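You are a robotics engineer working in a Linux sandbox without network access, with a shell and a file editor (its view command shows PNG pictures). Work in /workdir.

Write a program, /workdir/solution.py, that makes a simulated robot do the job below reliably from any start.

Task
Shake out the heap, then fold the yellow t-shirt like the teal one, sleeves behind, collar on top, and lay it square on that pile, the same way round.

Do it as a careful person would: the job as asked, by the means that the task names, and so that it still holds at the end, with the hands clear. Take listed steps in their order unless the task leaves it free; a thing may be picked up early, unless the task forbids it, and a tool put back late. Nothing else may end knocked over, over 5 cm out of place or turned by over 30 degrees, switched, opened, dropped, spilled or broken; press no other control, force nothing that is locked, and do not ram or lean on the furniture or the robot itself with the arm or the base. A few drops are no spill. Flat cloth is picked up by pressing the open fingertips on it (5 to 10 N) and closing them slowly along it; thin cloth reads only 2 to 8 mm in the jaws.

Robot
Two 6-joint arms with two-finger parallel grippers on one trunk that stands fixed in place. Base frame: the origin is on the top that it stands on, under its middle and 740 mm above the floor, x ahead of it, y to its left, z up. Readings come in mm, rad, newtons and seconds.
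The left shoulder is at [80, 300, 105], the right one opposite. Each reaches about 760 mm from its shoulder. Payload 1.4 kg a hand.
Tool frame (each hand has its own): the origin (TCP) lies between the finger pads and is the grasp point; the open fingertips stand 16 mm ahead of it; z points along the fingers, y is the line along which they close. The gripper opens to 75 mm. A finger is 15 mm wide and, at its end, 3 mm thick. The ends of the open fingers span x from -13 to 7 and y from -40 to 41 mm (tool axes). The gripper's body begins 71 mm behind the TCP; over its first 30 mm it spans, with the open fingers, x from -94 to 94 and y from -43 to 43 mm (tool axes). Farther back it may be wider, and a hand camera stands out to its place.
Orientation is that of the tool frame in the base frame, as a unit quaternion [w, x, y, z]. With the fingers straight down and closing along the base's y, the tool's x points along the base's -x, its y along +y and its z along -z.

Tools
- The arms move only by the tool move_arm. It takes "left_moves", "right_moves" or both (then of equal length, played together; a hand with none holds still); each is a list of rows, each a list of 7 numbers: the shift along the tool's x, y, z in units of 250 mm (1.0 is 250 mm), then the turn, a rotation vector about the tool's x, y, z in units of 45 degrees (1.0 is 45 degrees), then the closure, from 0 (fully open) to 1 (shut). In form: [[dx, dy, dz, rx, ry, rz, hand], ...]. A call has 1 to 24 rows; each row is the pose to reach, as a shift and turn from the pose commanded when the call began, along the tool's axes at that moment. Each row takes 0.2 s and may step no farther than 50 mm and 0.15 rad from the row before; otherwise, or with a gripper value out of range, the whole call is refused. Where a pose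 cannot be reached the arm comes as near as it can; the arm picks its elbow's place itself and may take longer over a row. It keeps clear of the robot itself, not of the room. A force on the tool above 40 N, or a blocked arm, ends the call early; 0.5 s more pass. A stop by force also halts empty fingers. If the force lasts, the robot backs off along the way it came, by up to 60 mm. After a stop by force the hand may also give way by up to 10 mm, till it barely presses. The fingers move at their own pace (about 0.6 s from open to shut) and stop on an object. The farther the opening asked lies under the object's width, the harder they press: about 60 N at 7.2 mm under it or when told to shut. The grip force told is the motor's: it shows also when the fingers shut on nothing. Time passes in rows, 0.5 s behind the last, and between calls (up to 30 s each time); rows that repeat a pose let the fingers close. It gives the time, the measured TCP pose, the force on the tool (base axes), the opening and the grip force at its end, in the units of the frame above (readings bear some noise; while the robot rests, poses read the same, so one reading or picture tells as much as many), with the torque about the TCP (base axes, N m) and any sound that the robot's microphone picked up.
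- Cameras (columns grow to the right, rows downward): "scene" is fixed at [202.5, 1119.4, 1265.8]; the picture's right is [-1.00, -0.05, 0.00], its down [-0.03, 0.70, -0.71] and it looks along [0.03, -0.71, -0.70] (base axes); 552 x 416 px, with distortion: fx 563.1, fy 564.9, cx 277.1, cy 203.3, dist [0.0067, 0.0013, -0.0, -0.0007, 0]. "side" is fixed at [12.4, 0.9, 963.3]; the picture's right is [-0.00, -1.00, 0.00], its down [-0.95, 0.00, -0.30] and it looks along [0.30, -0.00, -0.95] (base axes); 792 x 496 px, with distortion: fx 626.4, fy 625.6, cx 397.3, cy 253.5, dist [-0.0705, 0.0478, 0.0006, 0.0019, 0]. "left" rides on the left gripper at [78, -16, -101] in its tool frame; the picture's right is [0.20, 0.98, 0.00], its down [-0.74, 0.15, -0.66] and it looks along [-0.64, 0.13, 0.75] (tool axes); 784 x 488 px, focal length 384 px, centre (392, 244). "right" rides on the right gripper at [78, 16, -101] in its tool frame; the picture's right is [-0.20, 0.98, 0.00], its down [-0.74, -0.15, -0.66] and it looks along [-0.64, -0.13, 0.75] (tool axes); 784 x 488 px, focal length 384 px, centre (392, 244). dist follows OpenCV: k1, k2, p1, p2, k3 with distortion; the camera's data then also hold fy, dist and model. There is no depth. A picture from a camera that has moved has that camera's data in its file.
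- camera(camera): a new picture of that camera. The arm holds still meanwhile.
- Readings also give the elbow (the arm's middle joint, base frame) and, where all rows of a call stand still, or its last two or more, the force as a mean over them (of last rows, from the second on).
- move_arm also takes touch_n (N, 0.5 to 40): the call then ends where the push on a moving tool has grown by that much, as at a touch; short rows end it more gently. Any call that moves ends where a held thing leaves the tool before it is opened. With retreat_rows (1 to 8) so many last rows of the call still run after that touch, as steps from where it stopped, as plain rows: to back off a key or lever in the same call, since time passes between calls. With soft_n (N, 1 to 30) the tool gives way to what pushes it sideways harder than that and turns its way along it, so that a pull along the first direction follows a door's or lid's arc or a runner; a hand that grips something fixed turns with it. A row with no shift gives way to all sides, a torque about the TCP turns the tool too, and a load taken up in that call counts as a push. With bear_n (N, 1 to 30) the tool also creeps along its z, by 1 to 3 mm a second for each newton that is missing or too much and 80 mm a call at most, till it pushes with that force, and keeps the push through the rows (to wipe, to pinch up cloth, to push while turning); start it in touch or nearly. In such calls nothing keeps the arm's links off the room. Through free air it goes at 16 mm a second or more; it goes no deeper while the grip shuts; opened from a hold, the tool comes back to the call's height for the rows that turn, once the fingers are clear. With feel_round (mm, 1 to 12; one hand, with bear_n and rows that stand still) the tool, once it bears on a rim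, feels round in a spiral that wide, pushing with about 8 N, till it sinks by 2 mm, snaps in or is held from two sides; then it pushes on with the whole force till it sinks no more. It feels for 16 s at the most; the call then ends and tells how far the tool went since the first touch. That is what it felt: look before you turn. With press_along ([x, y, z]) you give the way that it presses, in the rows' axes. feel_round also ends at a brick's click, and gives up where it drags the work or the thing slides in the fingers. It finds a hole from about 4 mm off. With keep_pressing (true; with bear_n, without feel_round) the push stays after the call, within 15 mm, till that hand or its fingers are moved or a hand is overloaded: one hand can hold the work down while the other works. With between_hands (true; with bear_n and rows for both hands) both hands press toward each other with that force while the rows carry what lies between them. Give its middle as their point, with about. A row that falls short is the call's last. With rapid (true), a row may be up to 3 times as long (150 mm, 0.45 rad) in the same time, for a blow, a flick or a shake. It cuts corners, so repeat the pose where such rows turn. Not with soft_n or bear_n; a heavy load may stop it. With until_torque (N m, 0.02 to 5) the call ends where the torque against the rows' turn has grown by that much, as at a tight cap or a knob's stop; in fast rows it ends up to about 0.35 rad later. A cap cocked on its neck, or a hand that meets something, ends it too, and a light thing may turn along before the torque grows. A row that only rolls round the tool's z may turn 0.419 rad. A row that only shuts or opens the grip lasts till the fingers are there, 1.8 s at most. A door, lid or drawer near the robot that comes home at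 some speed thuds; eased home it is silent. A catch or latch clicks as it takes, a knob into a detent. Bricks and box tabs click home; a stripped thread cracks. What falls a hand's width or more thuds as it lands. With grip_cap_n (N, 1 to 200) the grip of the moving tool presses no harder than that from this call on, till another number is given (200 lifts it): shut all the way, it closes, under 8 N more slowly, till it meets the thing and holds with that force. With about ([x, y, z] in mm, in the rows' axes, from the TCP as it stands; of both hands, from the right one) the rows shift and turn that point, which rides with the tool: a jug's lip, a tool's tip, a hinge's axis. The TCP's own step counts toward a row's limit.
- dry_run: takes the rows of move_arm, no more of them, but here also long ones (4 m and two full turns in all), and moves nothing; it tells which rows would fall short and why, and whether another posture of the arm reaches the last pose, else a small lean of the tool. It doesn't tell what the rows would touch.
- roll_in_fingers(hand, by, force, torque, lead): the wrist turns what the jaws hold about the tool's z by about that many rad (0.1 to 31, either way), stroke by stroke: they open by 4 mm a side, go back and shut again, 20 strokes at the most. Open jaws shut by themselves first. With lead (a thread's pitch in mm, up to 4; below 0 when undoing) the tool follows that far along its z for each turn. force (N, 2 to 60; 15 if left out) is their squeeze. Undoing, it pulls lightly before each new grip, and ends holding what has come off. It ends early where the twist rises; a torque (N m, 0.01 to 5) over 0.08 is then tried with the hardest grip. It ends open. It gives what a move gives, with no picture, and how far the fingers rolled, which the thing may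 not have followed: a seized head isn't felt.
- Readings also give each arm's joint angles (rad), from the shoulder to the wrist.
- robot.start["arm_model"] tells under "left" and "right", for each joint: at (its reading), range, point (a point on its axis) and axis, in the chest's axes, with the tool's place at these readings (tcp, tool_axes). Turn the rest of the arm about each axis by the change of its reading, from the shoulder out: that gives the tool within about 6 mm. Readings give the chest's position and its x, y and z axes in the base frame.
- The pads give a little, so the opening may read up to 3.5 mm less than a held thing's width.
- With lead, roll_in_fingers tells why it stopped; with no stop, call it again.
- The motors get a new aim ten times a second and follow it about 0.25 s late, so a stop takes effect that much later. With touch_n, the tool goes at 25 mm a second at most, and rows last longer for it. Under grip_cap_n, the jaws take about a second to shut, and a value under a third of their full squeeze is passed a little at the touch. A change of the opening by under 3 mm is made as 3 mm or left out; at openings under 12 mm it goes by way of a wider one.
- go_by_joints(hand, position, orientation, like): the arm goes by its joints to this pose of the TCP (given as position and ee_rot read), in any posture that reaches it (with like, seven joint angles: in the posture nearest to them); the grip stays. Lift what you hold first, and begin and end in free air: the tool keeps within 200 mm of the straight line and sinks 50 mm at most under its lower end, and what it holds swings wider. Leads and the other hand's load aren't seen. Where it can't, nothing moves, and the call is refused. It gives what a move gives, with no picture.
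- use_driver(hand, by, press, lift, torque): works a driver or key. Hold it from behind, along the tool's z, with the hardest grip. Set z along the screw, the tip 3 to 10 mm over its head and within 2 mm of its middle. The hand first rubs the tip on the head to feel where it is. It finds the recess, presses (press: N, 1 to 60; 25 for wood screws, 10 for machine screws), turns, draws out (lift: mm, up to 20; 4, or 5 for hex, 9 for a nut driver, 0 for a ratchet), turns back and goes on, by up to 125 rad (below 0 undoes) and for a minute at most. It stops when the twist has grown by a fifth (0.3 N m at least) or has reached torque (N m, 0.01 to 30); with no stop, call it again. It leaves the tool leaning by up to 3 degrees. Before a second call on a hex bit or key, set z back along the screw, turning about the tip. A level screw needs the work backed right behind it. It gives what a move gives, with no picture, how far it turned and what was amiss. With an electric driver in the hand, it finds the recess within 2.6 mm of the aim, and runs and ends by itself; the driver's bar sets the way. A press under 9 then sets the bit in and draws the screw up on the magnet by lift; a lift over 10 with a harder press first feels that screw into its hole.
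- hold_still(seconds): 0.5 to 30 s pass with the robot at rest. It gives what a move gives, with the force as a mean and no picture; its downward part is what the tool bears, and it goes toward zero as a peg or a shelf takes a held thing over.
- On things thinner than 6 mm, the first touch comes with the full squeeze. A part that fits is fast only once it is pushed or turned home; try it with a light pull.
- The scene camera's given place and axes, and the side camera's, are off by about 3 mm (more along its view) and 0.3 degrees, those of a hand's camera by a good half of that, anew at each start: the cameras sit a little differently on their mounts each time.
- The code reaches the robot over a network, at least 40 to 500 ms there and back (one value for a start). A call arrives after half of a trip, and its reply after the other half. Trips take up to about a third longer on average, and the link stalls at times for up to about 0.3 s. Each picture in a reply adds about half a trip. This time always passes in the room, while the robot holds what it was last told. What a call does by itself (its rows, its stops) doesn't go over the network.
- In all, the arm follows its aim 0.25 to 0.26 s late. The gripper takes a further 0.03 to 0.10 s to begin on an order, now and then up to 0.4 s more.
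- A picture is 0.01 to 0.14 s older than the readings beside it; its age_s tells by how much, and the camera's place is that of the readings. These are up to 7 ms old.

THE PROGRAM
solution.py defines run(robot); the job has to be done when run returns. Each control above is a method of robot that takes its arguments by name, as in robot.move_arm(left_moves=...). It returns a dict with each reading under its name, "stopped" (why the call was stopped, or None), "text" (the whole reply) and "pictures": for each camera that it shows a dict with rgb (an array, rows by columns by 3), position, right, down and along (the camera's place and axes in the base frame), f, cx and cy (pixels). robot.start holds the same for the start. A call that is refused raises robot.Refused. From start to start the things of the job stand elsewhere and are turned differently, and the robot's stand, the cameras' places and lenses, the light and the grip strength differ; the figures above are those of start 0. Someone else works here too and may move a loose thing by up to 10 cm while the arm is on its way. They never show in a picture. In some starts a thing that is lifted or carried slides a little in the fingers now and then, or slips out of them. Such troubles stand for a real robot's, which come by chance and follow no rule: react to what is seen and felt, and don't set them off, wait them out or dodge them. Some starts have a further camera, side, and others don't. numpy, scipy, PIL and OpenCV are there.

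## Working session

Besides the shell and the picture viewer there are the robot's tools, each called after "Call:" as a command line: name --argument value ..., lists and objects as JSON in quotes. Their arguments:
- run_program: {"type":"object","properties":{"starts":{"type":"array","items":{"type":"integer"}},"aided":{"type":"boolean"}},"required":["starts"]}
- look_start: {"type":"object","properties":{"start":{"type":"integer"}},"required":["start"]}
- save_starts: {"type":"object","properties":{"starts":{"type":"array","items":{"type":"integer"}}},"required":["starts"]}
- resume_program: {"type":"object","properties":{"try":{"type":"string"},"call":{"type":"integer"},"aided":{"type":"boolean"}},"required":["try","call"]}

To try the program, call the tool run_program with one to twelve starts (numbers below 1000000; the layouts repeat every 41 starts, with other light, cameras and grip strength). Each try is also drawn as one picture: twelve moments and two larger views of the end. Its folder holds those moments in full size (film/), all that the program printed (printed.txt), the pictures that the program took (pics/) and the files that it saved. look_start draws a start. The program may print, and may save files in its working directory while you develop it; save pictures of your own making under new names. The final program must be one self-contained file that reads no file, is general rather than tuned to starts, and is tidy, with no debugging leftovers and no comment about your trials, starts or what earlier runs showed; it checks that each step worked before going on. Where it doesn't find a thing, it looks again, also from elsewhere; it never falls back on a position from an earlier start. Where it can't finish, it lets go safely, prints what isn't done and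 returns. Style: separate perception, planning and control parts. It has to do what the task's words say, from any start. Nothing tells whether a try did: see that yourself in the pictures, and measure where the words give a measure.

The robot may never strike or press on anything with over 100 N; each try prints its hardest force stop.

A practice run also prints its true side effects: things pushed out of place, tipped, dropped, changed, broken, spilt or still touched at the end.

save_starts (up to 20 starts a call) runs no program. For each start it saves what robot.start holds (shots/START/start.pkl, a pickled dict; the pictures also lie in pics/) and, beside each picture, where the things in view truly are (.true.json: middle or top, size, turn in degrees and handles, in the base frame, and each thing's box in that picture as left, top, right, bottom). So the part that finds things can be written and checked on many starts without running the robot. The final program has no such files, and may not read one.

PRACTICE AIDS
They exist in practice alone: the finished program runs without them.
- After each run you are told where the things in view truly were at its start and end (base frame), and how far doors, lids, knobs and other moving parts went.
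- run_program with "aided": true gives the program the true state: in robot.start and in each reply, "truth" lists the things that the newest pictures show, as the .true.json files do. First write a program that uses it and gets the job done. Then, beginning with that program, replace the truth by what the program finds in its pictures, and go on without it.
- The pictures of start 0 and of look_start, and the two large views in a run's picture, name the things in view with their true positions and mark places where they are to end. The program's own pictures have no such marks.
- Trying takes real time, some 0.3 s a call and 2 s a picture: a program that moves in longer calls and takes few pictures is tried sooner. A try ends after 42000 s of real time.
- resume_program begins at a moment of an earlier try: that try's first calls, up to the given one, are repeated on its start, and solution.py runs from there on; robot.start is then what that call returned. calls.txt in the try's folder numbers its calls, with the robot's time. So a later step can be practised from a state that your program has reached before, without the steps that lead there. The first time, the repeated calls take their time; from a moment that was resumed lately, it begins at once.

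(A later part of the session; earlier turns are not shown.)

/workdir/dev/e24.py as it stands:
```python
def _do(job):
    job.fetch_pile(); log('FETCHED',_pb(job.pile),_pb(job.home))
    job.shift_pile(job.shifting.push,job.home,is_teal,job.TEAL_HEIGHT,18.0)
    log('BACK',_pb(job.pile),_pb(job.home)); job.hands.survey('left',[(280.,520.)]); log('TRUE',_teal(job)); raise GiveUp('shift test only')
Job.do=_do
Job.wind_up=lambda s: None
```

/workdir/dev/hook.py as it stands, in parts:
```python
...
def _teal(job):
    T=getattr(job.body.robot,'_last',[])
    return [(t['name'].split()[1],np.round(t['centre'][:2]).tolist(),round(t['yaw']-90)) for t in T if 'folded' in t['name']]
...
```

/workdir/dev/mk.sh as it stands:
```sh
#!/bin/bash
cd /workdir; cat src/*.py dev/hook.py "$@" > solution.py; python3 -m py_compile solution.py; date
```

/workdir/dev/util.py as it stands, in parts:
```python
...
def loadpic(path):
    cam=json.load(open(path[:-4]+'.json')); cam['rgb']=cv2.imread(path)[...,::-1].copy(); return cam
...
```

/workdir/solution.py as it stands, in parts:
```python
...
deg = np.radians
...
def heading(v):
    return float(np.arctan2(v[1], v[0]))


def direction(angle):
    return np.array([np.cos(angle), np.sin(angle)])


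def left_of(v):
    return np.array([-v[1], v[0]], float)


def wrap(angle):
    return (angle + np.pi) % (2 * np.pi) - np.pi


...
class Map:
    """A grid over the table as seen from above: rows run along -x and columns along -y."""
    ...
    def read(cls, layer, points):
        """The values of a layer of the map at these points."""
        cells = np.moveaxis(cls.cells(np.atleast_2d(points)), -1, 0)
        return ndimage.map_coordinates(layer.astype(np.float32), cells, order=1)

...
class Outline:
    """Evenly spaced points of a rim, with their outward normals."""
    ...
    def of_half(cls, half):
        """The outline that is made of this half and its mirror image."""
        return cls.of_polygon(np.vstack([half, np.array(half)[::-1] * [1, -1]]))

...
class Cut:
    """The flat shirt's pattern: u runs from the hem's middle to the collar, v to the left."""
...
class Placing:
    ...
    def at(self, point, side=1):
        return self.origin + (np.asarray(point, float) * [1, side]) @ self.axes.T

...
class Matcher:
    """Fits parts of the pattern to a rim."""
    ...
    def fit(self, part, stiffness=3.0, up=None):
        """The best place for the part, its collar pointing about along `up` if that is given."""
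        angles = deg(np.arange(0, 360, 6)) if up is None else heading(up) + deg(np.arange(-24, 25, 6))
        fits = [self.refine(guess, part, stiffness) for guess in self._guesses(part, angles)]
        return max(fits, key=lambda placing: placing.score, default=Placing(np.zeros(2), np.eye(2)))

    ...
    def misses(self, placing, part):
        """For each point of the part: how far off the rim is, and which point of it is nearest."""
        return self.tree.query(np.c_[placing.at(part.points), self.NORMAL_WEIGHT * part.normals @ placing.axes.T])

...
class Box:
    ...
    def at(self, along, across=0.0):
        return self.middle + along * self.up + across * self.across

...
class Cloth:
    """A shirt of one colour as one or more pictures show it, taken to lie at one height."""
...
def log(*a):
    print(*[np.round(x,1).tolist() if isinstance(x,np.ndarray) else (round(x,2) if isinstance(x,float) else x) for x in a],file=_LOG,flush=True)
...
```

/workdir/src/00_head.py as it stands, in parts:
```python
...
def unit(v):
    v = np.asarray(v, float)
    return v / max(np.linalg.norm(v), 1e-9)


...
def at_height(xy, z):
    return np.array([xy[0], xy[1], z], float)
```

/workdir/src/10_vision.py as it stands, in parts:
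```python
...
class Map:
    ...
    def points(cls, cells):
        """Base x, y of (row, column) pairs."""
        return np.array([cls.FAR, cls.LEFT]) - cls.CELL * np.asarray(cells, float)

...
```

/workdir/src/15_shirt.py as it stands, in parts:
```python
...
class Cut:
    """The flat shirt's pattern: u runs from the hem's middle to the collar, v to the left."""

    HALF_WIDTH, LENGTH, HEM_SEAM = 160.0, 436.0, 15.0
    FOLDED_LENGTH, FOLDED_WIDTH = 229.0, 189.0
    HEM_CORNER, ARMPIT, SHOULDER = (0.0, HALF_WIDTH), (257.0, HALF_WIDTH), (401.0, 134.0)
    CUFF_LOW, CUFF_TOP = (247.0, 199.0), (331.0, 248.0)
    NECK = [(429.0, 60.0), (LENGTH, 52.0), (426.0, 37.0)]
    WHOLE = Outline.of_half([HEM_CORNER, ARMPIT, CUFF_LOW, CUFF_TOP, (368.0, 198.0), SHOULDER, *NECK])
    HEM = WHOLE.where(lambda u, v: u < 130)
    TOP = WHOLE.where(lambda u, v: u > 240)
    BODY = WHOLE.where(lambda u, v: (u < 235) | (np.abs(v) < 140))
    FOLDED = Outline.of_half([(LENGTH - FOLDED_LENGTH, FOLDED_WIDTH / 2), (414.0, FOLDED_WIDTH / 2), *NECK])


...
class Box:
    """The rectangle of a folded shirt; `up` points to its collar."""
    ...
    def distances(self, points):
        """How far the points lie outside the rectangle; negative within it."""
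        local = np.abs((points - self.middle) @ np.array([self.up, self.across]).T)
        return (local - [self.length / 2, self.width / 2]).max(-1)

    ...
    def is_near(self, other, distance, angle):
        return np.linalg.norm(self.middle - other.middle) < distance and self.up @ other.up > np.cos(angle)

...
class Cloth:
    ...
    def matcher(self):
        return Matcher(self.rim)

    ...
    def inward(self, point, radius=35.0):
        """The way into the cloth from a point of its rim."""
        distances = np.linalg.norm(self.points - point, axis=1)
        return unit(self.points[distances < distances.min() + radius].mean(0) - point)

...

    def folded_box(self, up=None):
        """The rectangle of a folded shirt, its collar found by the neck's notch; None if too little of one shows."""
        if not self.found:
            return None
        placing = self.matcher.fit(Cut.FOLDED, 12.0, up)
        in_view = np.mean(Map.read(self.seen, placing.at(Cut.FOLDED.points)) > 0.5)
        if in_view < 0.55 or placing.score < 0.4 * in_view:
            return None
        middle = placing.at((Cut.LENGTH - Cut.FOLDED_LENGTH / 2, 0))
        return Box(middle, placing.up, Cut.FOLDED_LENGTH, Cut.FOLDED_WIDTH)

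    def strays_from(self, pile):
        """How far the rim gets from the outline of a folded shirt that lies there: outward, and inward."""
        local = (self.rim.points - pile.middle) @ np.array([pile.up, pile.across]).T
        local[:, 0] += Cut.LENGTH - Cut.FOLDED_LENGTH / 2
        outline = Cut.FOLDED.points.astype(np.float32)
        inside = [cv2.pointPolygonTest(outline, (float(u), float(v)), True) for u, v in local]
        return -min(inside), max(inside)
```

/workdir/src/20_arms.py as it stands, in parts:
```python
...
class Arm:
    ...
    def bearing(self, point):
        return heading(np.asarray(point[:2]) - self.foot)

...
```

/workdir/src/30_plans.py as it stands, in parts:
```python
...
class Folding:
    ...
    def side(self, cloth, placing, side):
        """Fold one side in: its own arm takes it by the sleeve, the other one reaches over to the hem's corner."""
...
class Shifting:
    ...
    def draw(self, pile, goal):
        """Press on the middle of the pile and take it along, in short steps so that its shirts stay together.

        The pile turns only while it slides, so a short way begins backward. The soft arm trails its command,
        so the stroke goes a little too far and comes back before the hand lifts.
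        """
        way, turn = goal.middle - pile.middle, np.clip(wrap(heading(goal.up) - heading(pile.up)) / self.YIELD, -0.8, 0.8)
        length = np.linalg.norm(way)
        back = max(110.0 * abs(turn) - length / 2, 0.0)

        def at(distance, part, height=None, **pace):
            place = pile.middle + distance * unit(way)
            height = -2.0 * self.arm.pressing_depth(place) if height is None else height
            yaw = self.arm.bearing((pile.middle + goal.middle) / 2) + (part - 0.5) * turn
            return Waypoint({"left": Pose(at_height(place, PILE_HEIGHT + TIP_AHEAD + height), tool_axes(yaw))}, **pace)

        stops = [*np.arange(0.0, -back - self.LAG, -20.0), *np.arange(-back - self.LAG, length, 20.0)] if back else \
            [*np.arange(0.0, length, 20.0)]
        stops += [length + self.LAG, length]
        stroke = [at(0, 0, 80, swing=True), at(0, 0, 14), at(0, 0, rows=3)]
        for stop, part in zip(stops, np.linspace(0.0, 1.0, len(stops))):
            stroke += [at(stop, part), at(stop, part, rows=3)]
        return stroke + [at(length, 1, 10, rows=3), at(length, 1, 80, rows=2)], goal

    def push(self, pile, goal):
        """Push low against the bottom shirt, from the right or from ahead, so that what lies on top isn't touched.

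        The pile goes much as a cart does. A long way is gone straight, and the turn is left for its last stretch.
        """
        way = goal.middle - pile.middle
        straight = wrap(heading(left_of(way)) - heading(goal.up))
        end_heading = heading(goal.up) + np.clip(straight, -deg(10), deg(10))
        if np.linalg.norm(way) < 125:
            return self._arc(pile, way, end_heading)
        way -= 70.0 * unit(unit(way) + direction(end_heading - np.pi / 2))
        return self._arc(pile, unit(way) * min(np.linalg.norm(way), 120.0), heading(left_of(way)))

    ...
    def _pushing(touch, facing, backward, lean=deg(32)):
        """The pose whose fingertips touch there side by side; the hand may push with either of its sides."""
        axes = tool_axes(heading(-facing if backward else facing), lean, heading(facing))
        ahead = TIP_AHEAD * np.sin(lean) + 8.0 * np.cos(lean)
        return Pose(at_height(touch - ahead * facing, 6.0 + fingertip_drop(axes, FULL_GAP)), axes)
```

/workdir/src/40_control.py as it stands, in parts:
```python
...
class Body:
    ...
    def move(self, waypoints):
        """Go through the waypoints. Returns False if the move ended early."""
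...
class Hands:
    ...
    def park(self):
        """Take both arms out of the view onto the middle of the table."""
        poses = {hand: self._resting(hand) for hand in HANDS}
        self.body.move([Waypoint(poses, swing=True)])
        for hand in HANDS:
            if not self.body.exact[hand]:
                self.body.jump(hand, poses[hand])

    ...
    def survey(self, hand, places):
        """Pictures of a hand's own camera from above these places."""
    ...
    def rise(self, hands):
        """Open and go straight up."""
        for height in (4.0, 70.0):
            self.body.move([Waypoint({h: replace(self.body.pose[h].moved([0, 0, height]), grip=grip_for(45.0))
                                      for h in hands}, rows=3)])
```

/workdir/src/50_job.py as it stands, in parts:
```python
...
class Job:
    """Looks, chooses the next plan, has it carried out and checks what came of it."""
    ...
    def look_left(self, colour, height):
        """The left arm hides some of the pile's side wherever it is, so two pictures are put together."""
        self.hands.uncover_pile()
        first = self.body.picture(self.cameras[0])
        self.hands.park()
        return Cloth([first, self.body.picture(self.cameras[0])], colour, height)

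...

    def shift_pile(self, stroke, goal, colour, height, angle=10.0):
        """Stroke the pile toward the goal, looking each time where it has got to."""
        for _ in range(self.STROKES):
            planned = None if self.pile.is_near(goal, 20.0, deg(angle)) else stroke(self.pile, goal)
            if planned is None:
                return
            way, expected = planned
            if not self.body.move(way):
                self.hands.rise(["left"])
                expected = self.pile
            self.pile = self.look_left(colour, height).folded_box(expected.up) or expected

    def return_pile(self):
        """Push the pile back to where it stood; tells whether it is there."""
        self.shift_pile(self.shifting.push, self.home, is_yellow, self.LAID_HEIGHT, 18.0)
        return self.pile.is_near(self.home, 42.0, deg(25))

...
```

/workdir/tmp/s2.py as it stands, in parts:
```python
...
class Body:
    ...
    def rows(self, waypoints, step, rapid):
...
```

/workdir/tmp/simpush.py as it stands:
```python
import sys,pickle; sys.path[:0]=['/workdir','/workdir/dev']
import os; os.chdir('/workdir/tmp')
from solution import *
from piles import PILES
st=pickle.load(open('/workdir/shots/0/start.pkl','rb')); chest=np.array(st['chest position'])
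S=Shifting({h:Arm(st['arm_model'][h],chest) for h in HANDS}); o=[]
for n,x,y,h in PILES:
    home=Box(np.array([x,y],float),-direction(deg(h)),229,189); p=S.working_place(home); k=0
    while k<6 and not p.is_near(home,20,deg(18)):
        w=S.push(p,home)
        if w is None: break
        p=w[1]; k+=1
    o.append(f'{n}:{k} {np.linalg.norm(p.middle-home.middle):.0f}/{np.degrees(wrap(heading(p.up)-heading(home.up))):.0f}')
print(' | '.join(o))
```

```bash
cd /workdir && grep -vE "cam side|TRUE|PILE|pile|fit|n=1[0-2] .* r \[" runs/044_start13/log.txt | cut -c1-260 | sed -n 1,22p; echo; grep -A4 "STROKE draw" runs/044_start14/log.txt | cut -c1-120 | sed -n 1,16p;  grep -A3 "STROKE draw" runs/044_start9010/log.txt | cut -c1-120 | sed -n 6,14p; python3 - <<'E'
import cv2,glob,numpy as np
a=sorted(glob.glob('runs/044_start38/pics/*side.png'))[-2:]+sorted(glob.glob('runs/044_start9010/pics/*side.png'))[1:3]
ims=[cv2.resize(cv2.imread(f),(660,414)) for f in a]; print(a)
cv2.imwrite('tmp/a.png',np.vstack([np.hstack(ims[:2]),np.hstack(ims[2:])]))
E
```

```text
#3 t=7.8 real 3 move_arm n=18 | l [283, 503, 227] gap 75.1/0 F [1, 1, 0] | r [190, -539, 228] gap 75.1/0 F [1, 0, 1] 
#4 t=9.1 real 1 move_arm n=3 | l [194, 541, 229] gap 75.1/0 F [1, 0, -1] | r [190, -539, 228] gap 75.1/0 F [0, -1, 1] 
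#5 t=10.0 real 1 go_by_joints n=0 | l [192, 541, 229] gap 75.1/0 F [2, 0, 0] 
#6 t=10.9 real 1 go_by_joints n=0 | r [190, -539, 228] gap 75.1/0 F [0, 0, -1] 
STROKE draw from (319, 370, 33) to (319, 265, 0) goal (319, 265, 0)
#8 t=16.9 real 6 move_arm n=24 | l [316, 403, 53] gap 74.5/0 F [-2, -4, 6] 
#9 t=22.4 real 9 move_arm n=24 | l [333, 315, 54] gap 74.8/0 F [1, 4, 10] 
#10 t=27.1 real 7 move_arm n=20 | l [316, 268, 133] gap 75.1/0 F [0, 0, -2] 
#13 t=34.7 real 3 move_arm n=18 | l [278, 504, 227] gap 75.1/0 F [2, 2, 2] | r [190, -540, 228] gap 75.1/0 F [0, -1, -2] 
#14 t=36.1 real 1 move_arm n=3 | l [193, 544, 232] gap 75.1/0 F [2, 1, 3] | r [190, -540, 228] gap 75.1/0 F [0, 0, -1] 
FETCHED (320, 270, 9) (319, 370, 33)
STROKE push from (320, 270, 9) to (331, 370, 23) goal (319, 370, 33)
#16 t=40.2 real 3 move_arm n=15 | l [360, 251, 161] gap 75.1/0 F [-3, 1, -1] 
#17 t=45.8 real 5 move_arm n=24 | l [366, 246, 30] gap 75.1/0 F [-3, 1, 0] 
#18 t=47.0 real 1 move_arm n=3 | l [365, 242, 138] gap 75.1/0 F [1, 0, -1] 
#21 t=54.5 real 3 move_arm n=18 | l [282, 506, 226] gap 75.1/0 F [1, 1, 2] | r [190, -540, 229] gap 75.1/0 F [1, 0, -1] 
#22 t=55.8 real 1 move_arm n=3 | l [195, 542, 232] gap 75.1/0 F [1, 1, 2] | r [190, -540, 229] gap 75.1/0 F [0, 0, 0] 
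STROKE push from (298, 350, 25) to (299, 368, 23) goal (319, 370, 33)
#24 t=59.9 real 2 move_arm n=15 | l [333, 268, 154] gap 75.1/0 F [-1, 1, -1] 
#25 t=64.2 real 3 move_arm n=18 | l [309, 234, 136] gap 75.1/0 F [1, 0, 0] 
#28 t=71.6 real 3 move_arm n=18 | l [282, 503, 228] gap 75.1/0 F [1, 1, 0] | r [190, -540, 229] gap 75.1/0 F [1, 0, 1] 
#29 t=72.9 real 1 move_arm n=3 | l [194, 544, 232] gap 75.1/0 F [1, 1, 2] | r [190, -540, 229] gap 75.1/0 F [0, -1, -1] 

STROKE draw from (182, 542, -12) to (295, 265, 0) goal (295, 265, 0)
#8 t=15.8 real 9 move_arm n=24 | l [194, 526, 56] gap 74.6/0 F [-1, 4, 13] 
#9 t=21.2 real 9 move_arm n=24 | l [242, 409, 53] gap 74.4/0 F [-2, 5, 11] 
#10 t=26.6 real 8 move_arm n=24 | l [281, 293, 52] gap 74.6/0 F [-3, 5, 10] 
#11 t=29.8 real 5 move_arm n=13 | l [293, 267, 131] gap 75.0/0 F [-1, 0, -1] 
--
STROKE draw from (271, 282, 2) to (295, 265, 0) goal (295, 265, 0)
#17 t=44.7 real 6 move_arm n=24 | l [281, 273, 52] gap 74.6/0 F [-4, 5, 9] 
#18 t=47.7 real 5 move_arm n=12 | l [294, 267, 134] gap 75.0/0 F [-1, 0, -2] 
#19 t=50.6 real 2 move_arm n=11 | l [218, -110, 202] gap 75.0/0 F [-2, 4, -2] | r [189, -540, 229] gap 75.0/0 F [1, -1, 
#20 t=None cam side open=0.2 top=111.0 own=[[254, -125, 1], [326, -116, 1], [382, -219, 1], [278, -44, 1]] neck=[417, -1
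--
STROKE draw from (274, 277, 2) to (295, 265, 0) goal (295, 265, 0)
#24 t=61.9 real 5 move_arm n=24 | l [281, 273, 52] gap 74.8/0 F [-3, 5, 10] 
#25 t=64.9 real 4 move_arm n=12 | l [295, 268, 130] gap 75.0/0 F [0, 2, -2] 
#26 t=67.8 real 2 move_arm n=11 | l [214, -107, 198] gap 75.0/0 F [0, 3, -1] | r [189, -539, 229] gap 75.0/0 F [1, 0, 0]
STROKE draw from (330, 269, 29) to (335, 265, 0) goal (335, 265, 0)
#16 t=43.1 real 6 move_arm n=24 | l [321, 281, 54] gap 74.5/0 F [4, -4, 11] 
#17 t=48.7 real 9 move_arm n=24 | l [296, 305, 53] gap 74.5/0 F [-1, 6, 11] 
#18 t=53.0 real 7 move_arm n=18 | l [335, 268, 132] gap 75.1/0 F [-2, 1, -1] 
--
STROKE draw from (307, 277, 23) to (335, 265, 0) goal (335, 265, 0)
#24 t=68.2 real 6 move_arm n=24 | l [299, 283, 54] gap 74.5/0 F [4, -3, 11] 
#25 t=73.7 real 10 move_arm n=24 | l [295, 285, 52] gap 74.5/0 F [-5, 4, 9] 
#26 t=77.2 real 5 move_arm n=14 | l [334, 268, 133] gap 75.1/0 F [0, 0, -1] 
['runs/044_start38/pics/024_side.png', 'runs/044_start38/pics/028_side.png', 'runs/044_start9010/pics/002_side.png', 'runs/044_start9010/pics/008_side.png']
```

View /workdir/tmp/a.png

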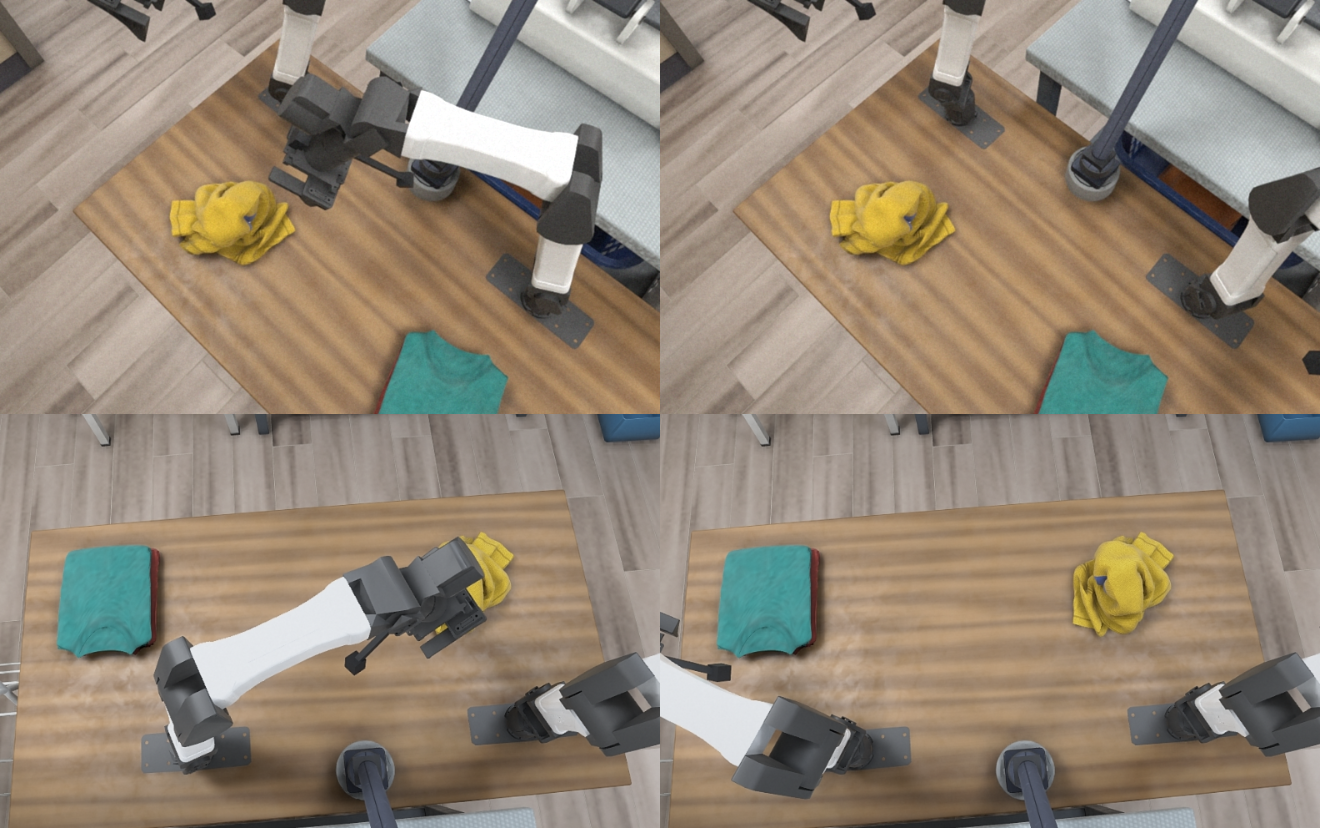

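View /workdir/runs/044_start13/film.png

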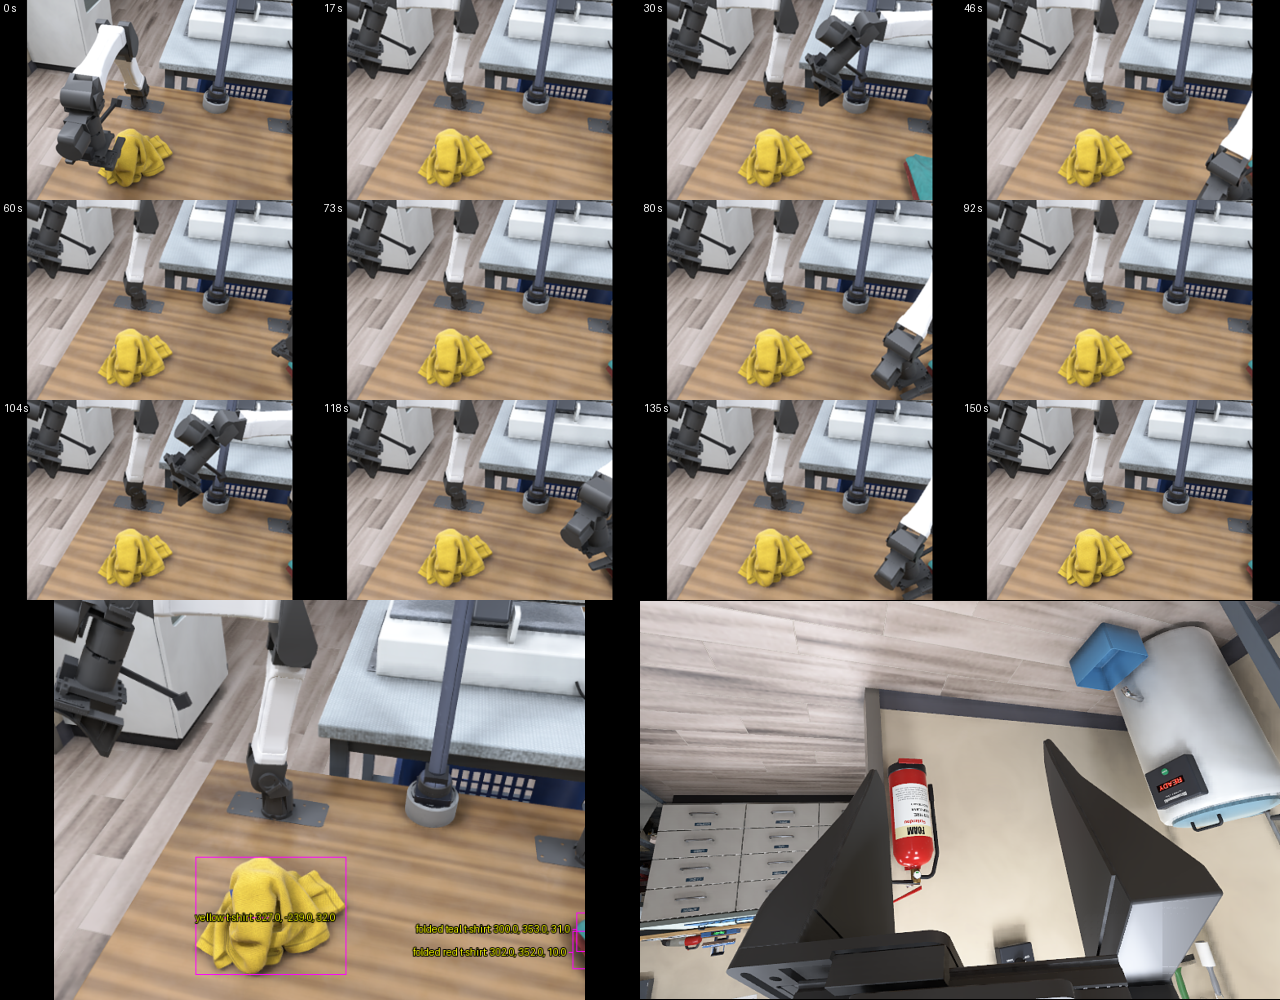

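```bash
cd /workdir && sed -n 1,40p dev/view.py | head -50; cat runs/044_start9010/pics/008_side.json | head -c 600; ls runs/044_start9010/pics | head -12
```

```text
"""python3 dev/view.py RUNGLOB COLS [slice] [res] [kind]: the parked looks of tries, labelled with the plan before each"""
import sys,re,os; sys.path.insert(0,'/workdir/dev')
from util import *
def shots(run):
    fs=[f for f in sorted(glob.glob(f'{run}/pics/*_side.png')) if not os.path.basename(f).startswith('000')]
    L=open(f'{run}/log.txt').read().split('\n'); out=[]; plan='start'
    for i,l in enumerate(L):
        if l.startswith('PLAN'): plan=l.split()[1]
        if l.startswith(('pinch False','follow False','MOVED')) or (l.startswith('PLAN') and l.split()[2]=='False'): plan+='!'+l[0]
        m=re.match(r'#(\d+) .*cam side open=(\S+) top=(\S+) own=(.*) neck=(.*)',l)
        if m: out.append(dict(n=int(m[1]),own=eval(m[4]),neck=eval(m[5]),plan=plan,kind=L[i+1].split(' ')[0] if L[i+1][:4] in('LOOK','PILE') else 'hover'))
    for f,o in zip(fs[len(fs)-len(out):],out): o['f']=f; o['run']=run.split('start')[-1]
    return out
def draw(o,res,xr=(70,590),yr=(-400,290),z=5):
    im=ortho(loadpic(o['f']),z=z,xr=xr,yr=yr,res=res).copy()
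    if o['own']:
        for p,c in zip(o['own']+[o['neck']],[(255,0,0)]*2+[(0,0,255)]*2+[(0,160,0)]): cv2.circle(im,(int((yr[1]-p[1])/res),int((xr[1]-p[0])/res)),3,c,1,cv2.LINE_AA)
    cv2.putText(im,f"{o['run']} #{o['n']} {o['plan']}",(2,11),0,0.42,(0,0,0),1,cv2.LINE_AA); return im
def runs(pat): return [r for p in pat.split(',') for r in sorted(glob.glob(f'/workdir/runs/{p}')) if os.path.exists(r+'/log.txt')]
if __name__=='__main__':
    n=int(sys.argv[2]); sl=eval('slice('+sys.argv[3]+')'); res=float(sys.argv[4]); ims=[]
    for run in runs(sys.argv[1]):
        S=[o for o in shots(run) if o['kind']=='LOOK']
        if len(sys.argv)>5:
            k=[i for i,o in enumerate(S) if o['plan'].startswith('side')]
            row=[draw(o,res,yr=(-250,250)) for o in (S[k[0]-1:] if k else [])[sl]]
        else: row=[draw(o,res) for o in S[sl]]
        ims+=row
        if len(sys.argv)<=6:
            while row and len(ims)%n: ims.append(np.zeros_like(row[0]))
    save('/workdir/tmp/a.png',tile(ims,n))
{"position": [-1.9, 56.8, 963.3], "right": [-0.0845, -0.9964, 0.0], "down": [-0.9594, 0.0814, -0.2701], "along": [0.2692, -0.0228, -0.9628], "f": 626.4, "cx": 397.3, "cy": 253.5, "fy": 625.6, "dist": [-0.0705, 0.0478, 0.0006, 0.0019, 0], "model": "radial", "age_s": 0.041}000_left.json
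000_left.png
000_right.json
000_right.png
000_scene.json
000_scene.png
000_side.json
000_side.png
002_side.json
002_side.png
008_side.json
008_side.png
```

```bash
cd /workdir && cat > tmp/pileset.py <<'E'
import sys,re,os,glob,pickle; sys.path[:0]=['/workdir','/workdir/dev']
os.chdir('/workdir/tmp')
from solution import *
from util import loadpic
from view import shots
data=[]
for run in sorted(glob.glob('/workdir/runs/04[14]_*')):
    fs=[f for f in sorted(glob.glob(f'{run}/pics/*_side.png')) if not os.path.basename(f).startswith('000')]
    L=open(run+'/log.txt').read().split('\n'); k=-1; seen=set()
    for i,l in enumerate(L):
        if 'cam side' in l:
            k+=1
            if L[i+1].startswith('PILE'):
                T={n:(*c,y) for n,c,y in eval(L[i+2][5:])}
                key=tuple(np.round(np.array(T['teal'])/8))
                if key in seen: continue
                seen.add(key)
                c=Cloth([loadpic(fs[k-1]),loadpic(fs[k])],is_teal,36.)
                if c.found: data.append((run.split('/')[-1],T['teal'],c.rim,np.packbits(c.seen),loadpic(fs[k])['position']))
pickle.dump(data,open('pileset.pkl','wb')); print(len(data))
im=np.full((640,640,3),255,np.uint8)
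for n,T,rim,seen,pos in data:
    up=-direction(deg(T[2])); P=(rim.points-T[:2])@np.array([up,left_of(up)]).T
    for u,v in P:
        a,b=int(320-2*u),int(320-2*v)
        if 0<=a<640 and 0<=b<640: im[a,b]=(0,0,0)
for u,v in Cut.FOLDED.points: cv2.circle(im,(int(320-2*v),int(320-2*(u-436+114.5))),1,(0,0,255),-1)
cv2.imwrite('a.png',im)
E
python3 tmp/pileset.py
```

```text
102
```

View /workdir/tmp/a.png

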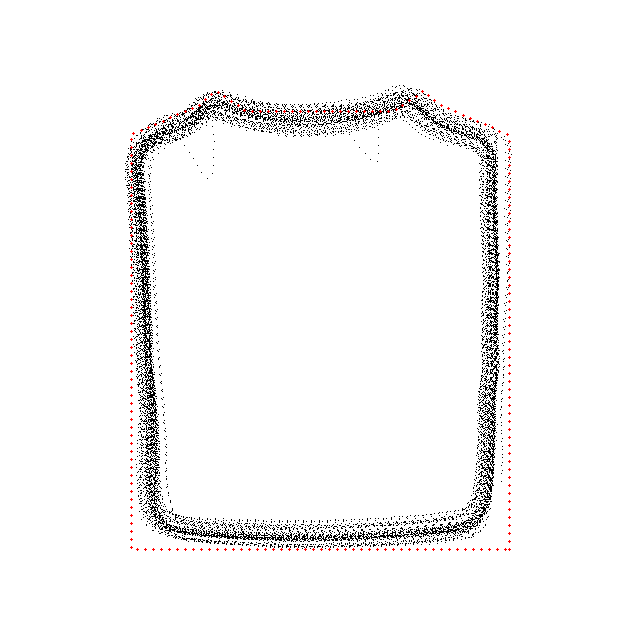

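```bash
cd /workdir && cat > tmp/pilefit.py <<'E'
import sys,os,pickle; sys.path[:0]=['/workdir','/workdir/dev']
os.chdir('/workdir/tmp')
from solution import *
M=Outline.of_half([(-109.,40.),(-106.,72.),(-96.,84.),(86.,89.),(100.,63.),(110.,50.),(101.,24.)])
E=[];rows=[]
for n,T,rim,seen,pos in pickle.load(open('pileset.pkl','rb')):
    seen=np.unpackbits(seen)[:Map.SHAPE[0]*Map.SHAPE[1]].reshape(Map.SHAPE)
    m=Matcher(rim); up=-direction(deg(T[2])); S=[]
    for k in range(4):
        p=m.fit(M,12.,direction(heading(up)+k*np.pi/2))
        vis=Map.read(seen,p.at(M.points))>.5
        d=m.misses(p,M)[0]
        S.append((np.mean(np.exp(-(d[vis]/5)**2)) if vis.any() else 0,vis.mean(),p))
    p=S[0][2]; e=np.r_[p.origin-T[:2],np.degrees(wrap(heading(p.up)-heading(up)))]
    E.append(e); rows.append((S[0][0]-max(s[0] for s in S[1:]),n,T,[round(s[0],2) for s in S],round(S[0][1],2),np.round(e).tolist()))
E=np.array(E); print(np.median(E,0),np.percentile(abs(E-np.median(E,0)),[50,90,100],axis=0).round(1))
for r in sorted(rows,key=lambda r:r[0])[:14]: print(round(r[0],2),*[str(x).replace('np.float64','') for x in r[1:]])
print()
for r in sorted(rows,key=lambda r:r[4])[:10]: print(round(r[0],2),*[str(x).replace('np.float64','') for x in r[1:]])
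E
python3 tmp/pilefit.py
```

```text
[ 0.02088184 -1.29197426  0.88904214] [[1.7 1.8 0.3]
 [5.9 4.1 0.5]
 [6.5 5.2 1. ]]
0.12 044_start43 (278.0, 382.0, 12) [(0.83), (0.44), (0.71), (0.65)] 0.45 [-6.0, 1.0, 1.0]
0.13 044_start2009 (250.0, 497.0, 12) [(0.78), (0.37), (0.64), (0.53)] 0.76 [6.0, -4.0, -0.0]
0.17 041_start77777 (271.0, 378.0, 5) [(0.84), (0.45), (0.67), (0.65)] 0.47 [1.0, -5.0, 2.0]
0.2 044_start2009 (245.0, 495.0, 4) [(0.77), (0.37), (0.58), (0.49)] 0.82 [6.0, -3.0, 0.0]
0.2 041_start77777 (284.0, 301.0, 5) [(0.78), (0.39), (0.57), (0.56)] 0.72 [1.0, -4.0, 1.0]
0.22 041_start17 (213.0, 540.0, -20) [(0.82), (0.36), (0.6), (0.44)] 0.86 [1.0, 1.0, 0.0]
0.22 044_start17 (213.0, 540.0, -20) [(0.82), (0.36), (0.6), (0.44)] 0.86 [1.0, 1.0, 0.0]
0.23 044_start14 (194.0, 517.0, 5) [(0.8), (0.37), (0.56), (0.49)] 0.83 [-5.0, -6.0, 0.0]
0.23 044_start6007 (286.0, 432.0, -3) [(0.83), (0.38), (0.6), (0.35)] 1.0 [-1.0, 1.0, 1.0]
0.24 041_start14 (189.0, 538.0, -14) [(0.85), (0.35), (0.61), (0.48)] 0.73 [-4.0, -5.0, 0.0]
0.24 044_start14 (189.0, 538.0, -14) [(0.85), (0.35), (0.61), (0.48)] 0.73 [-4.0, -5.0, 0.0]
0.25 044_start38 (331.0, 272.0, 17) [(0.81), (0.31), (0.57), (0.45)] 0.53 [3.0, 0.0, 1.0]
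0.25 044_start2009 (271.0, 429.0, 19) [(0.83), (0.37), (0.58), (0.35)] 1.0 [4.0, -2.0, 0.0]
0.25 044_start31 (347.0, 464.0, -5) [(0.81), (0.26), (0.56), (0.28)] 0.86 [2.0, -6.0, 1.0]

0.38 041_start43 (343.0, 417.0, -257) [(0.85), (0.4), (0.47), (0.36)] 0.44 [-6.0, 1.0, 1.0]
0.12 044_start43 (278.0, 382.0, 12) [(0.83), (0.44), (0.71), (0.65)] 0.45 [-6.0, 1.0, 1.0]
0.25 044_start77777 (284.0, 382.0, 7) [(0.93), (0.45), (0.65), (0.68)] 0.46 [3.0, -1.0, 1.0]
0.17 041_start77777 (271.0, 378.0, 5) [(0.84), (0.45), (0.67), (0.65)] 0.47 [1.0, -5.0, 2.0]
0.26 041_start38 (346.0, 269.0, 45) [(0.86), (0.31), (0.6), (0.27)] 0.5 [2.0, 1.0, 1.0]
0.29 041_start38 (346.0, 267.0, 47) [(0.87), (0.4), (0.58), (0.29)] 0.51 [2.0, 1.0, 0.0]
0.26 041_start38 (337.0, 266.0, 64) [(0.86), (0.48), (0.6), (0.3)] 0.53 [0.0, 2.0, 1.0]
0.25 044_start38 (331.0, 272.0, 17) [(0.81), (0.31), (0.57), (0.45)] 0.53 [3.0, 0.0, 1.0]
0.28 044_start23 (247.0, 576.0, -8) [(0.89), (0.45), (0.62), (0.62)] 0.62 [-1.0, -2.0, 1.0]
0.26 041_start23 (244.0, 570.0, -20) [(0.86), (0.38), (0.6), (0.53)] 0.67 [0.0, -3.0, 1.0]
```

```bash
cd /workdir && python3 - <<'E'
p='src/15_shirt.py'; s=open(p).read()
s=s.replace('''    FOLDED = Outline.of_half([(LENGTH - FOLDED_LENGTH, FOLDED_WIDTH / 2), (414.0, FOLDED_WIDTH / 2), *NECK])
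''','''    FOLDED = Outline.of_half([(-109, 40), (-106, 72), (-96, 84), (86, 89), (100, 63), (110, 50), (101, 24)])
''')
s=s.replace('''    """The flat shirt's pattern: u runs from the hem's middle to the collar, v to the left."""
''','''    """The shirt's pattern: u runs toward the collar and v to the left, from the hem's middle (folded: its own)."""
''')
a=s.index("    def folded_box(self")
s=s[:a]+'''    def folded_box(self, up=None):
        """The rectangle of a folded shirt, its collar found by the neck's notch; None if too little of one shows."""
        def in_view(placing):
            return Map.read(self.seen, placing.at(Cut.FOLDED.points)) > 0.5

        def closeness(placing):
            return np.mean(np.exp(-(self.matcher.misses(placing, Cut.FOLDED)[0][in_view(placing)] / 5.0) ** 2))

        if not self.found:
            return None
        ups = [direction(angle) for angle in deg(np.arange(0, 360, 45))] if up is None else [up]
        fits = [self.matcher.fit(Cut.FOLDED, 12.0, up) for up in ups]
        fits = [fit for fit in fits if in_view(fit).mean() > 0.4 and fit.score > 0.4 * in_view(fit).mean()]
        best = max(fits, key=closeness, default=None)
        return best and Box(best.origin, best.up, Cut.FOLDED_LENGTH, Cut.FOLDED_WIDTH)

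    def strays_from(self, pile):
        """How far the rim gets from the outline of a folded shirt that lies there: outward, and inward."""
        local = (self.rim.points - pile.middle) @ np.array([pile.up, pile.across]).T
        outline = Cut.FOLDED.points.astype(np.float32)
        inside = [cv2.pointPolygonTest(outline, (float(u), float(v)), True) for u, v in local]
        return pile.distances(self.rim.points).max(), max(inside)
'''
open(p,'w').write(s)
p='src/30_plans.py'; s=open(p).read()
s=s.replace('''        stops = [*np.arange(0.0, -back - self.LAG, -20.0), *np.arange(-back - self.LAG, length, 20.0)] if back else \\
            [*np.arange(0.0, length, 20.0)]
        stops += [length + self.LAG, length]
''','''        lag = self.LAG * (1 + 1.5 * max(unit(way) @ direction(self.arm.bearing(goal.middle)), 0.0))
        stops = [*np.arange(0.0, -back, -20.0), *np.arange(-back, length + lag, 20.0), length + lag, length]
''').replace("back = max(110.0 * abs(turn) - length / 2, 0.0)","back = max(120.0 * abs(turn) - length / 2, 0.0)")
s=s.replace("np.clip(straight, -deg(10), deg(10))","np.clip(straight, -deg(8), deg(8))").replace("np.linalg.norm(way) < 125:","np.linalg.norm(way) < 135:").replace("way -= 70.0 * unit(unit(way)","way -= 85.0 * unit(unit(way)")
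s=s.replace("at_height(touch - ahead * facing, 6.0 + fingertip_drop","at_height(touch - ahead * facing, 10.0 + fingertip_drop")
open(p,'w').write(s)
p='src/50_job.py'; s=open(p).read()
a=s.index("    def shift_pile(self"); b=s.index("    def return_pile(self")
s=s[:a]+'''    def shift_pile(self, stroke, goal, colour, height, angle=10.0):
        """Stroke the pile toward the goal for as long as it follows, looking each time where it has got to."""
        for _ in range(self.STROKES):
            before = self.pile
            planned = None if before.is_near(goal, 20.0, deg(angle)) else stroke(before, goal)
            if planned is None:
                return
            way, expected = planned
            if not self.body.move(way):
                self.hands.rise(["left"])
            self.pile = self.look_left(colour, height).folded_box(unit(before.up + expected.up)) or expected
            if self.pile.is_near(before, 4.0, deg(2)):
                return

'''+s[b:]
open(p,'w').write(s)
E
dev/mk.sh dev/e24.py;  python3 tmp/simpush.py; python3 dev/fake.py 25 036 26 2>&1 | tail -2; cat dev/v1.py; cat dev/fake.py | head -50
```

```text
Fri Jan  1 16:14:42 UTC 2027
0:2 1/5 | 1:2 5/8 | 2:2 1/4 | 3:2 1/3 | 4:1 0/8 | 5:2 3/8 | 6:2 0/2 | 7:2 2/-8 | 8:2 4/8 | 9:1 2/-8 | 10:2 4/-8 | 11:1 2/-8 | 12:1 1/-8 | 13:1 9/-8 | 14:3 2/8 | 15:2 1/-6 | 16:1 0/8 | 17:4 0/8 | 18:3 1/8 | 19:3 0/-8 | 20:2 1/8 | 21:2 4/8 | 22:1 5/-8 | 23:3 2/8 | 24:2 7/9 | 25:1 1/8 | 26:1 1/-8 | 27:2 5/-8 | 28:2 3/-8 | 29:2 2/1 | 30:1 5/8 | 31:2 0/-2 | 32:1 4/5 | 33:3 0/8 | 34:3 2/8 | 35:3 3/8 | 36:2 4/-8 | 37:3 0/3 | 38:2 3/-8 | 39:2 0/-8 | 40:2 4/8
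TRUE [('teal', [260.0, 313.0], 7), ('red', [260.0, 306.0], 4)]

Job.ATTEMPTS=1; Job.SPREADING_STEPS=9
_S=[1,8,24,26,13,15,23,36,2,17,35,25]
_i=_S.index(START) if START in _S else 0
Folding.SLACK=[{"near":14.,"far":28.},{"near":26.,"far":42.}][_i%2]
Folding.CARRY_INSET,Folding.CARRY_TILT=[(37.,0.),(26.,8.),(26.,16.)][_i%3]
log('VARIANT',Folding.SLACK,Folding.CARRY_INSET,Folding.CARRY_TILT)
_follow=Hands.follow
def _f(self,plan,path):
    ok=_follow(self,plan,path)
    if plan.name=='lift' and path is plan.path:
        self.body.picture('scene')
        T=self.body.robot.truth
        if T and T['neck'][2]<100:
            log('COLLAR DROPPED'); self.body.move(plan.path[::-1][1:]); return False
    return ok
Hands.follow=_f
"""a kinematic stand-in for the robot, to catch plain errors before a run"""
import sys,os,pickle,json,glob,copy,numpy as np
from scipy.spatial.transform import Rotation as Rot
class Fake:
    class Refused(Exception): pass
    def __init__(s,n,run=None,k=None):
        s.start=pickle.load(open(f'/workdir/shots/{n}/start.pkl','rb'))
        s.start['truth']=json.load(open(f'/workdir/shots/{n}/pics/000_side.true.json'))['things']
        s.st=copy.deepcopy(s.start); s.pics=dict(s.start['pictures'])
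        if run:
            sys.path.insert(0,'/workdir/dev'); from show import looks,loadpic
            f,T=[x for x in looks(glob.glob(f'/workdir/runs/{run}_start{n}*')[0]) if x[1]['n']==int(k)][0]; s.pics['side']=loadpic(f)
            for t in s.start['truth']+s.st['truth']:
                if 'yellow' in t['name']: t.update(own_corners=T['own'],neck=T['neck'])
    def out(s): return dict(s.st,text='',stopped=None)
    def camera(s,camera): return dict(s.out(),pictures={camera:s.pics[camera]})
    def dry_run(s,**kw): return dict(text='all rows are reached',stopped=None)
    def hold_still(s,seconds): s.st['time']+=seconds; return s.out()
    def go_by_joints(s,hand,position,orientation,like=None):
        s.st[hand+'_position']=list(position); s.st[hand+'_ee_rot']=list(orientation); s.st['time']+=2; return s.out()
    def move_arm(s,rapid=False,**kw):
        for h in ('left','right'):
            if h+'_moves' not in kw: continue
            m=np.array(kw[h+'_moves']); assert len(m)<=24
            q=s.st[h+'_ee_rot']; R=Rot.from_quat([*q[1:],q[0]]); k=3 if rapid else 1
            mm=np.r_[np.zeros((1,7)),m]
            assert np.linalg.norm(np.diff(mm[:,:3],axis=0),axis=1).max()*250<=50*k
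            rr=Rot.from_rotvec(mm[:,3:6]*np.pi/4); assert (rr[:-1].inv()*rr[1:]).magnitude().max()<=0.15*k
            if np.linalg.norm(np.diff(mm[:,3:6],axis=0),axis=1).max()*np.pi/4>0.15*k: print('rotvec step',np.linalg.norm(np.diff(mm[:,3:6],axis=0),axis=1).max()*np.pi/4)
            s.st[h+'_position']=(np.array(s.st[h+'_position'])+R.apply(m[-1,:3]*250)).tolist()
            q=(R*rr[-1]).as_quat(); s.st[h+'_ee_rot']=[q[3],*q[:3]]; s.st[h+'_finger_gap']=round(max(75*(1-m[-1,6]),4),1); s.st[h+'_finger_force']=50.*(m[-1,6]>.95)
        s.st['time']=round(s.st['time']+0.7+0.2*len(m),1)
        return s.out()
if __name__=='__main__':
    n=int(sys.argv[1]); d=f'/workdir/tmp/fake_start{n}'; os.makedirs(d,exist_ok=True); os.chdir(d)
    if os.path.exists('log.txt'): os.remove('log.txt')
    sys.path.insert(0,'/workdir'); import solution
    if os.environ.get('NOPRINT'): solution.Cloth.shows_print=lambda s: False
    if os.environ.get('STEPS'): solution.Job.SPREADING_STEPS=int(os.environ['STEPS'])
    if os.environ.get('EXEC'): exec(os.environ['EXEC'],solution.__dict__)
    solution.run(Fake(n,*sys.argv[2:])); print(open('log.txt').read() if os.path.exists('log.txt') else '')
```

```bash
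cd /workdir && cat > dev/v1.py <<'E'
Job.ATTEMPTS=1; Job.SPREADING_STEPS=10
def _final(job):
    if job.home is not None:
        job.hands.survey('left',[np.minimum(job.pile.middle,(400,520))]); log('TRUE',_teal(job)); job.hands.park()
_do=Job.do
def _d(job):
    _do(job); _final(job)
Job.do=_d
_wu=Job.wind_up
def _w(job):
    _wu(job); _final(job)
Job.wind_up=_w
E
dev/mk.sh dev/v1.py; python3 dev/fake.py 25 036 26 2>&1 | tail -3 | cut -c1-200; NOPRINT=1 python3 dev/fake.py 3 2>&1 | grep -E "Error|Not done"
```

```text
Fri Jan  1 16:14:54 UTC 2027
#93 t=229.3 real 0 move_arm n=3 | l [190, 540, 304] gap 45.0/0 F [-1, 0, 0] | r [312, 147, 177] gap 45.0/0 F [1, 0, 0]  
#94 t=234.6 real 0 move_arm n=23 | l [190, 540, 230] gap 45.0/0 F [-1, 0, 0] | r [190, -540, 230] gap 45.0/0 F [1, 0, 0]  

Not done: the yellow t-shirt is not shaken out (the shirt doesn't come to lie flat).
```

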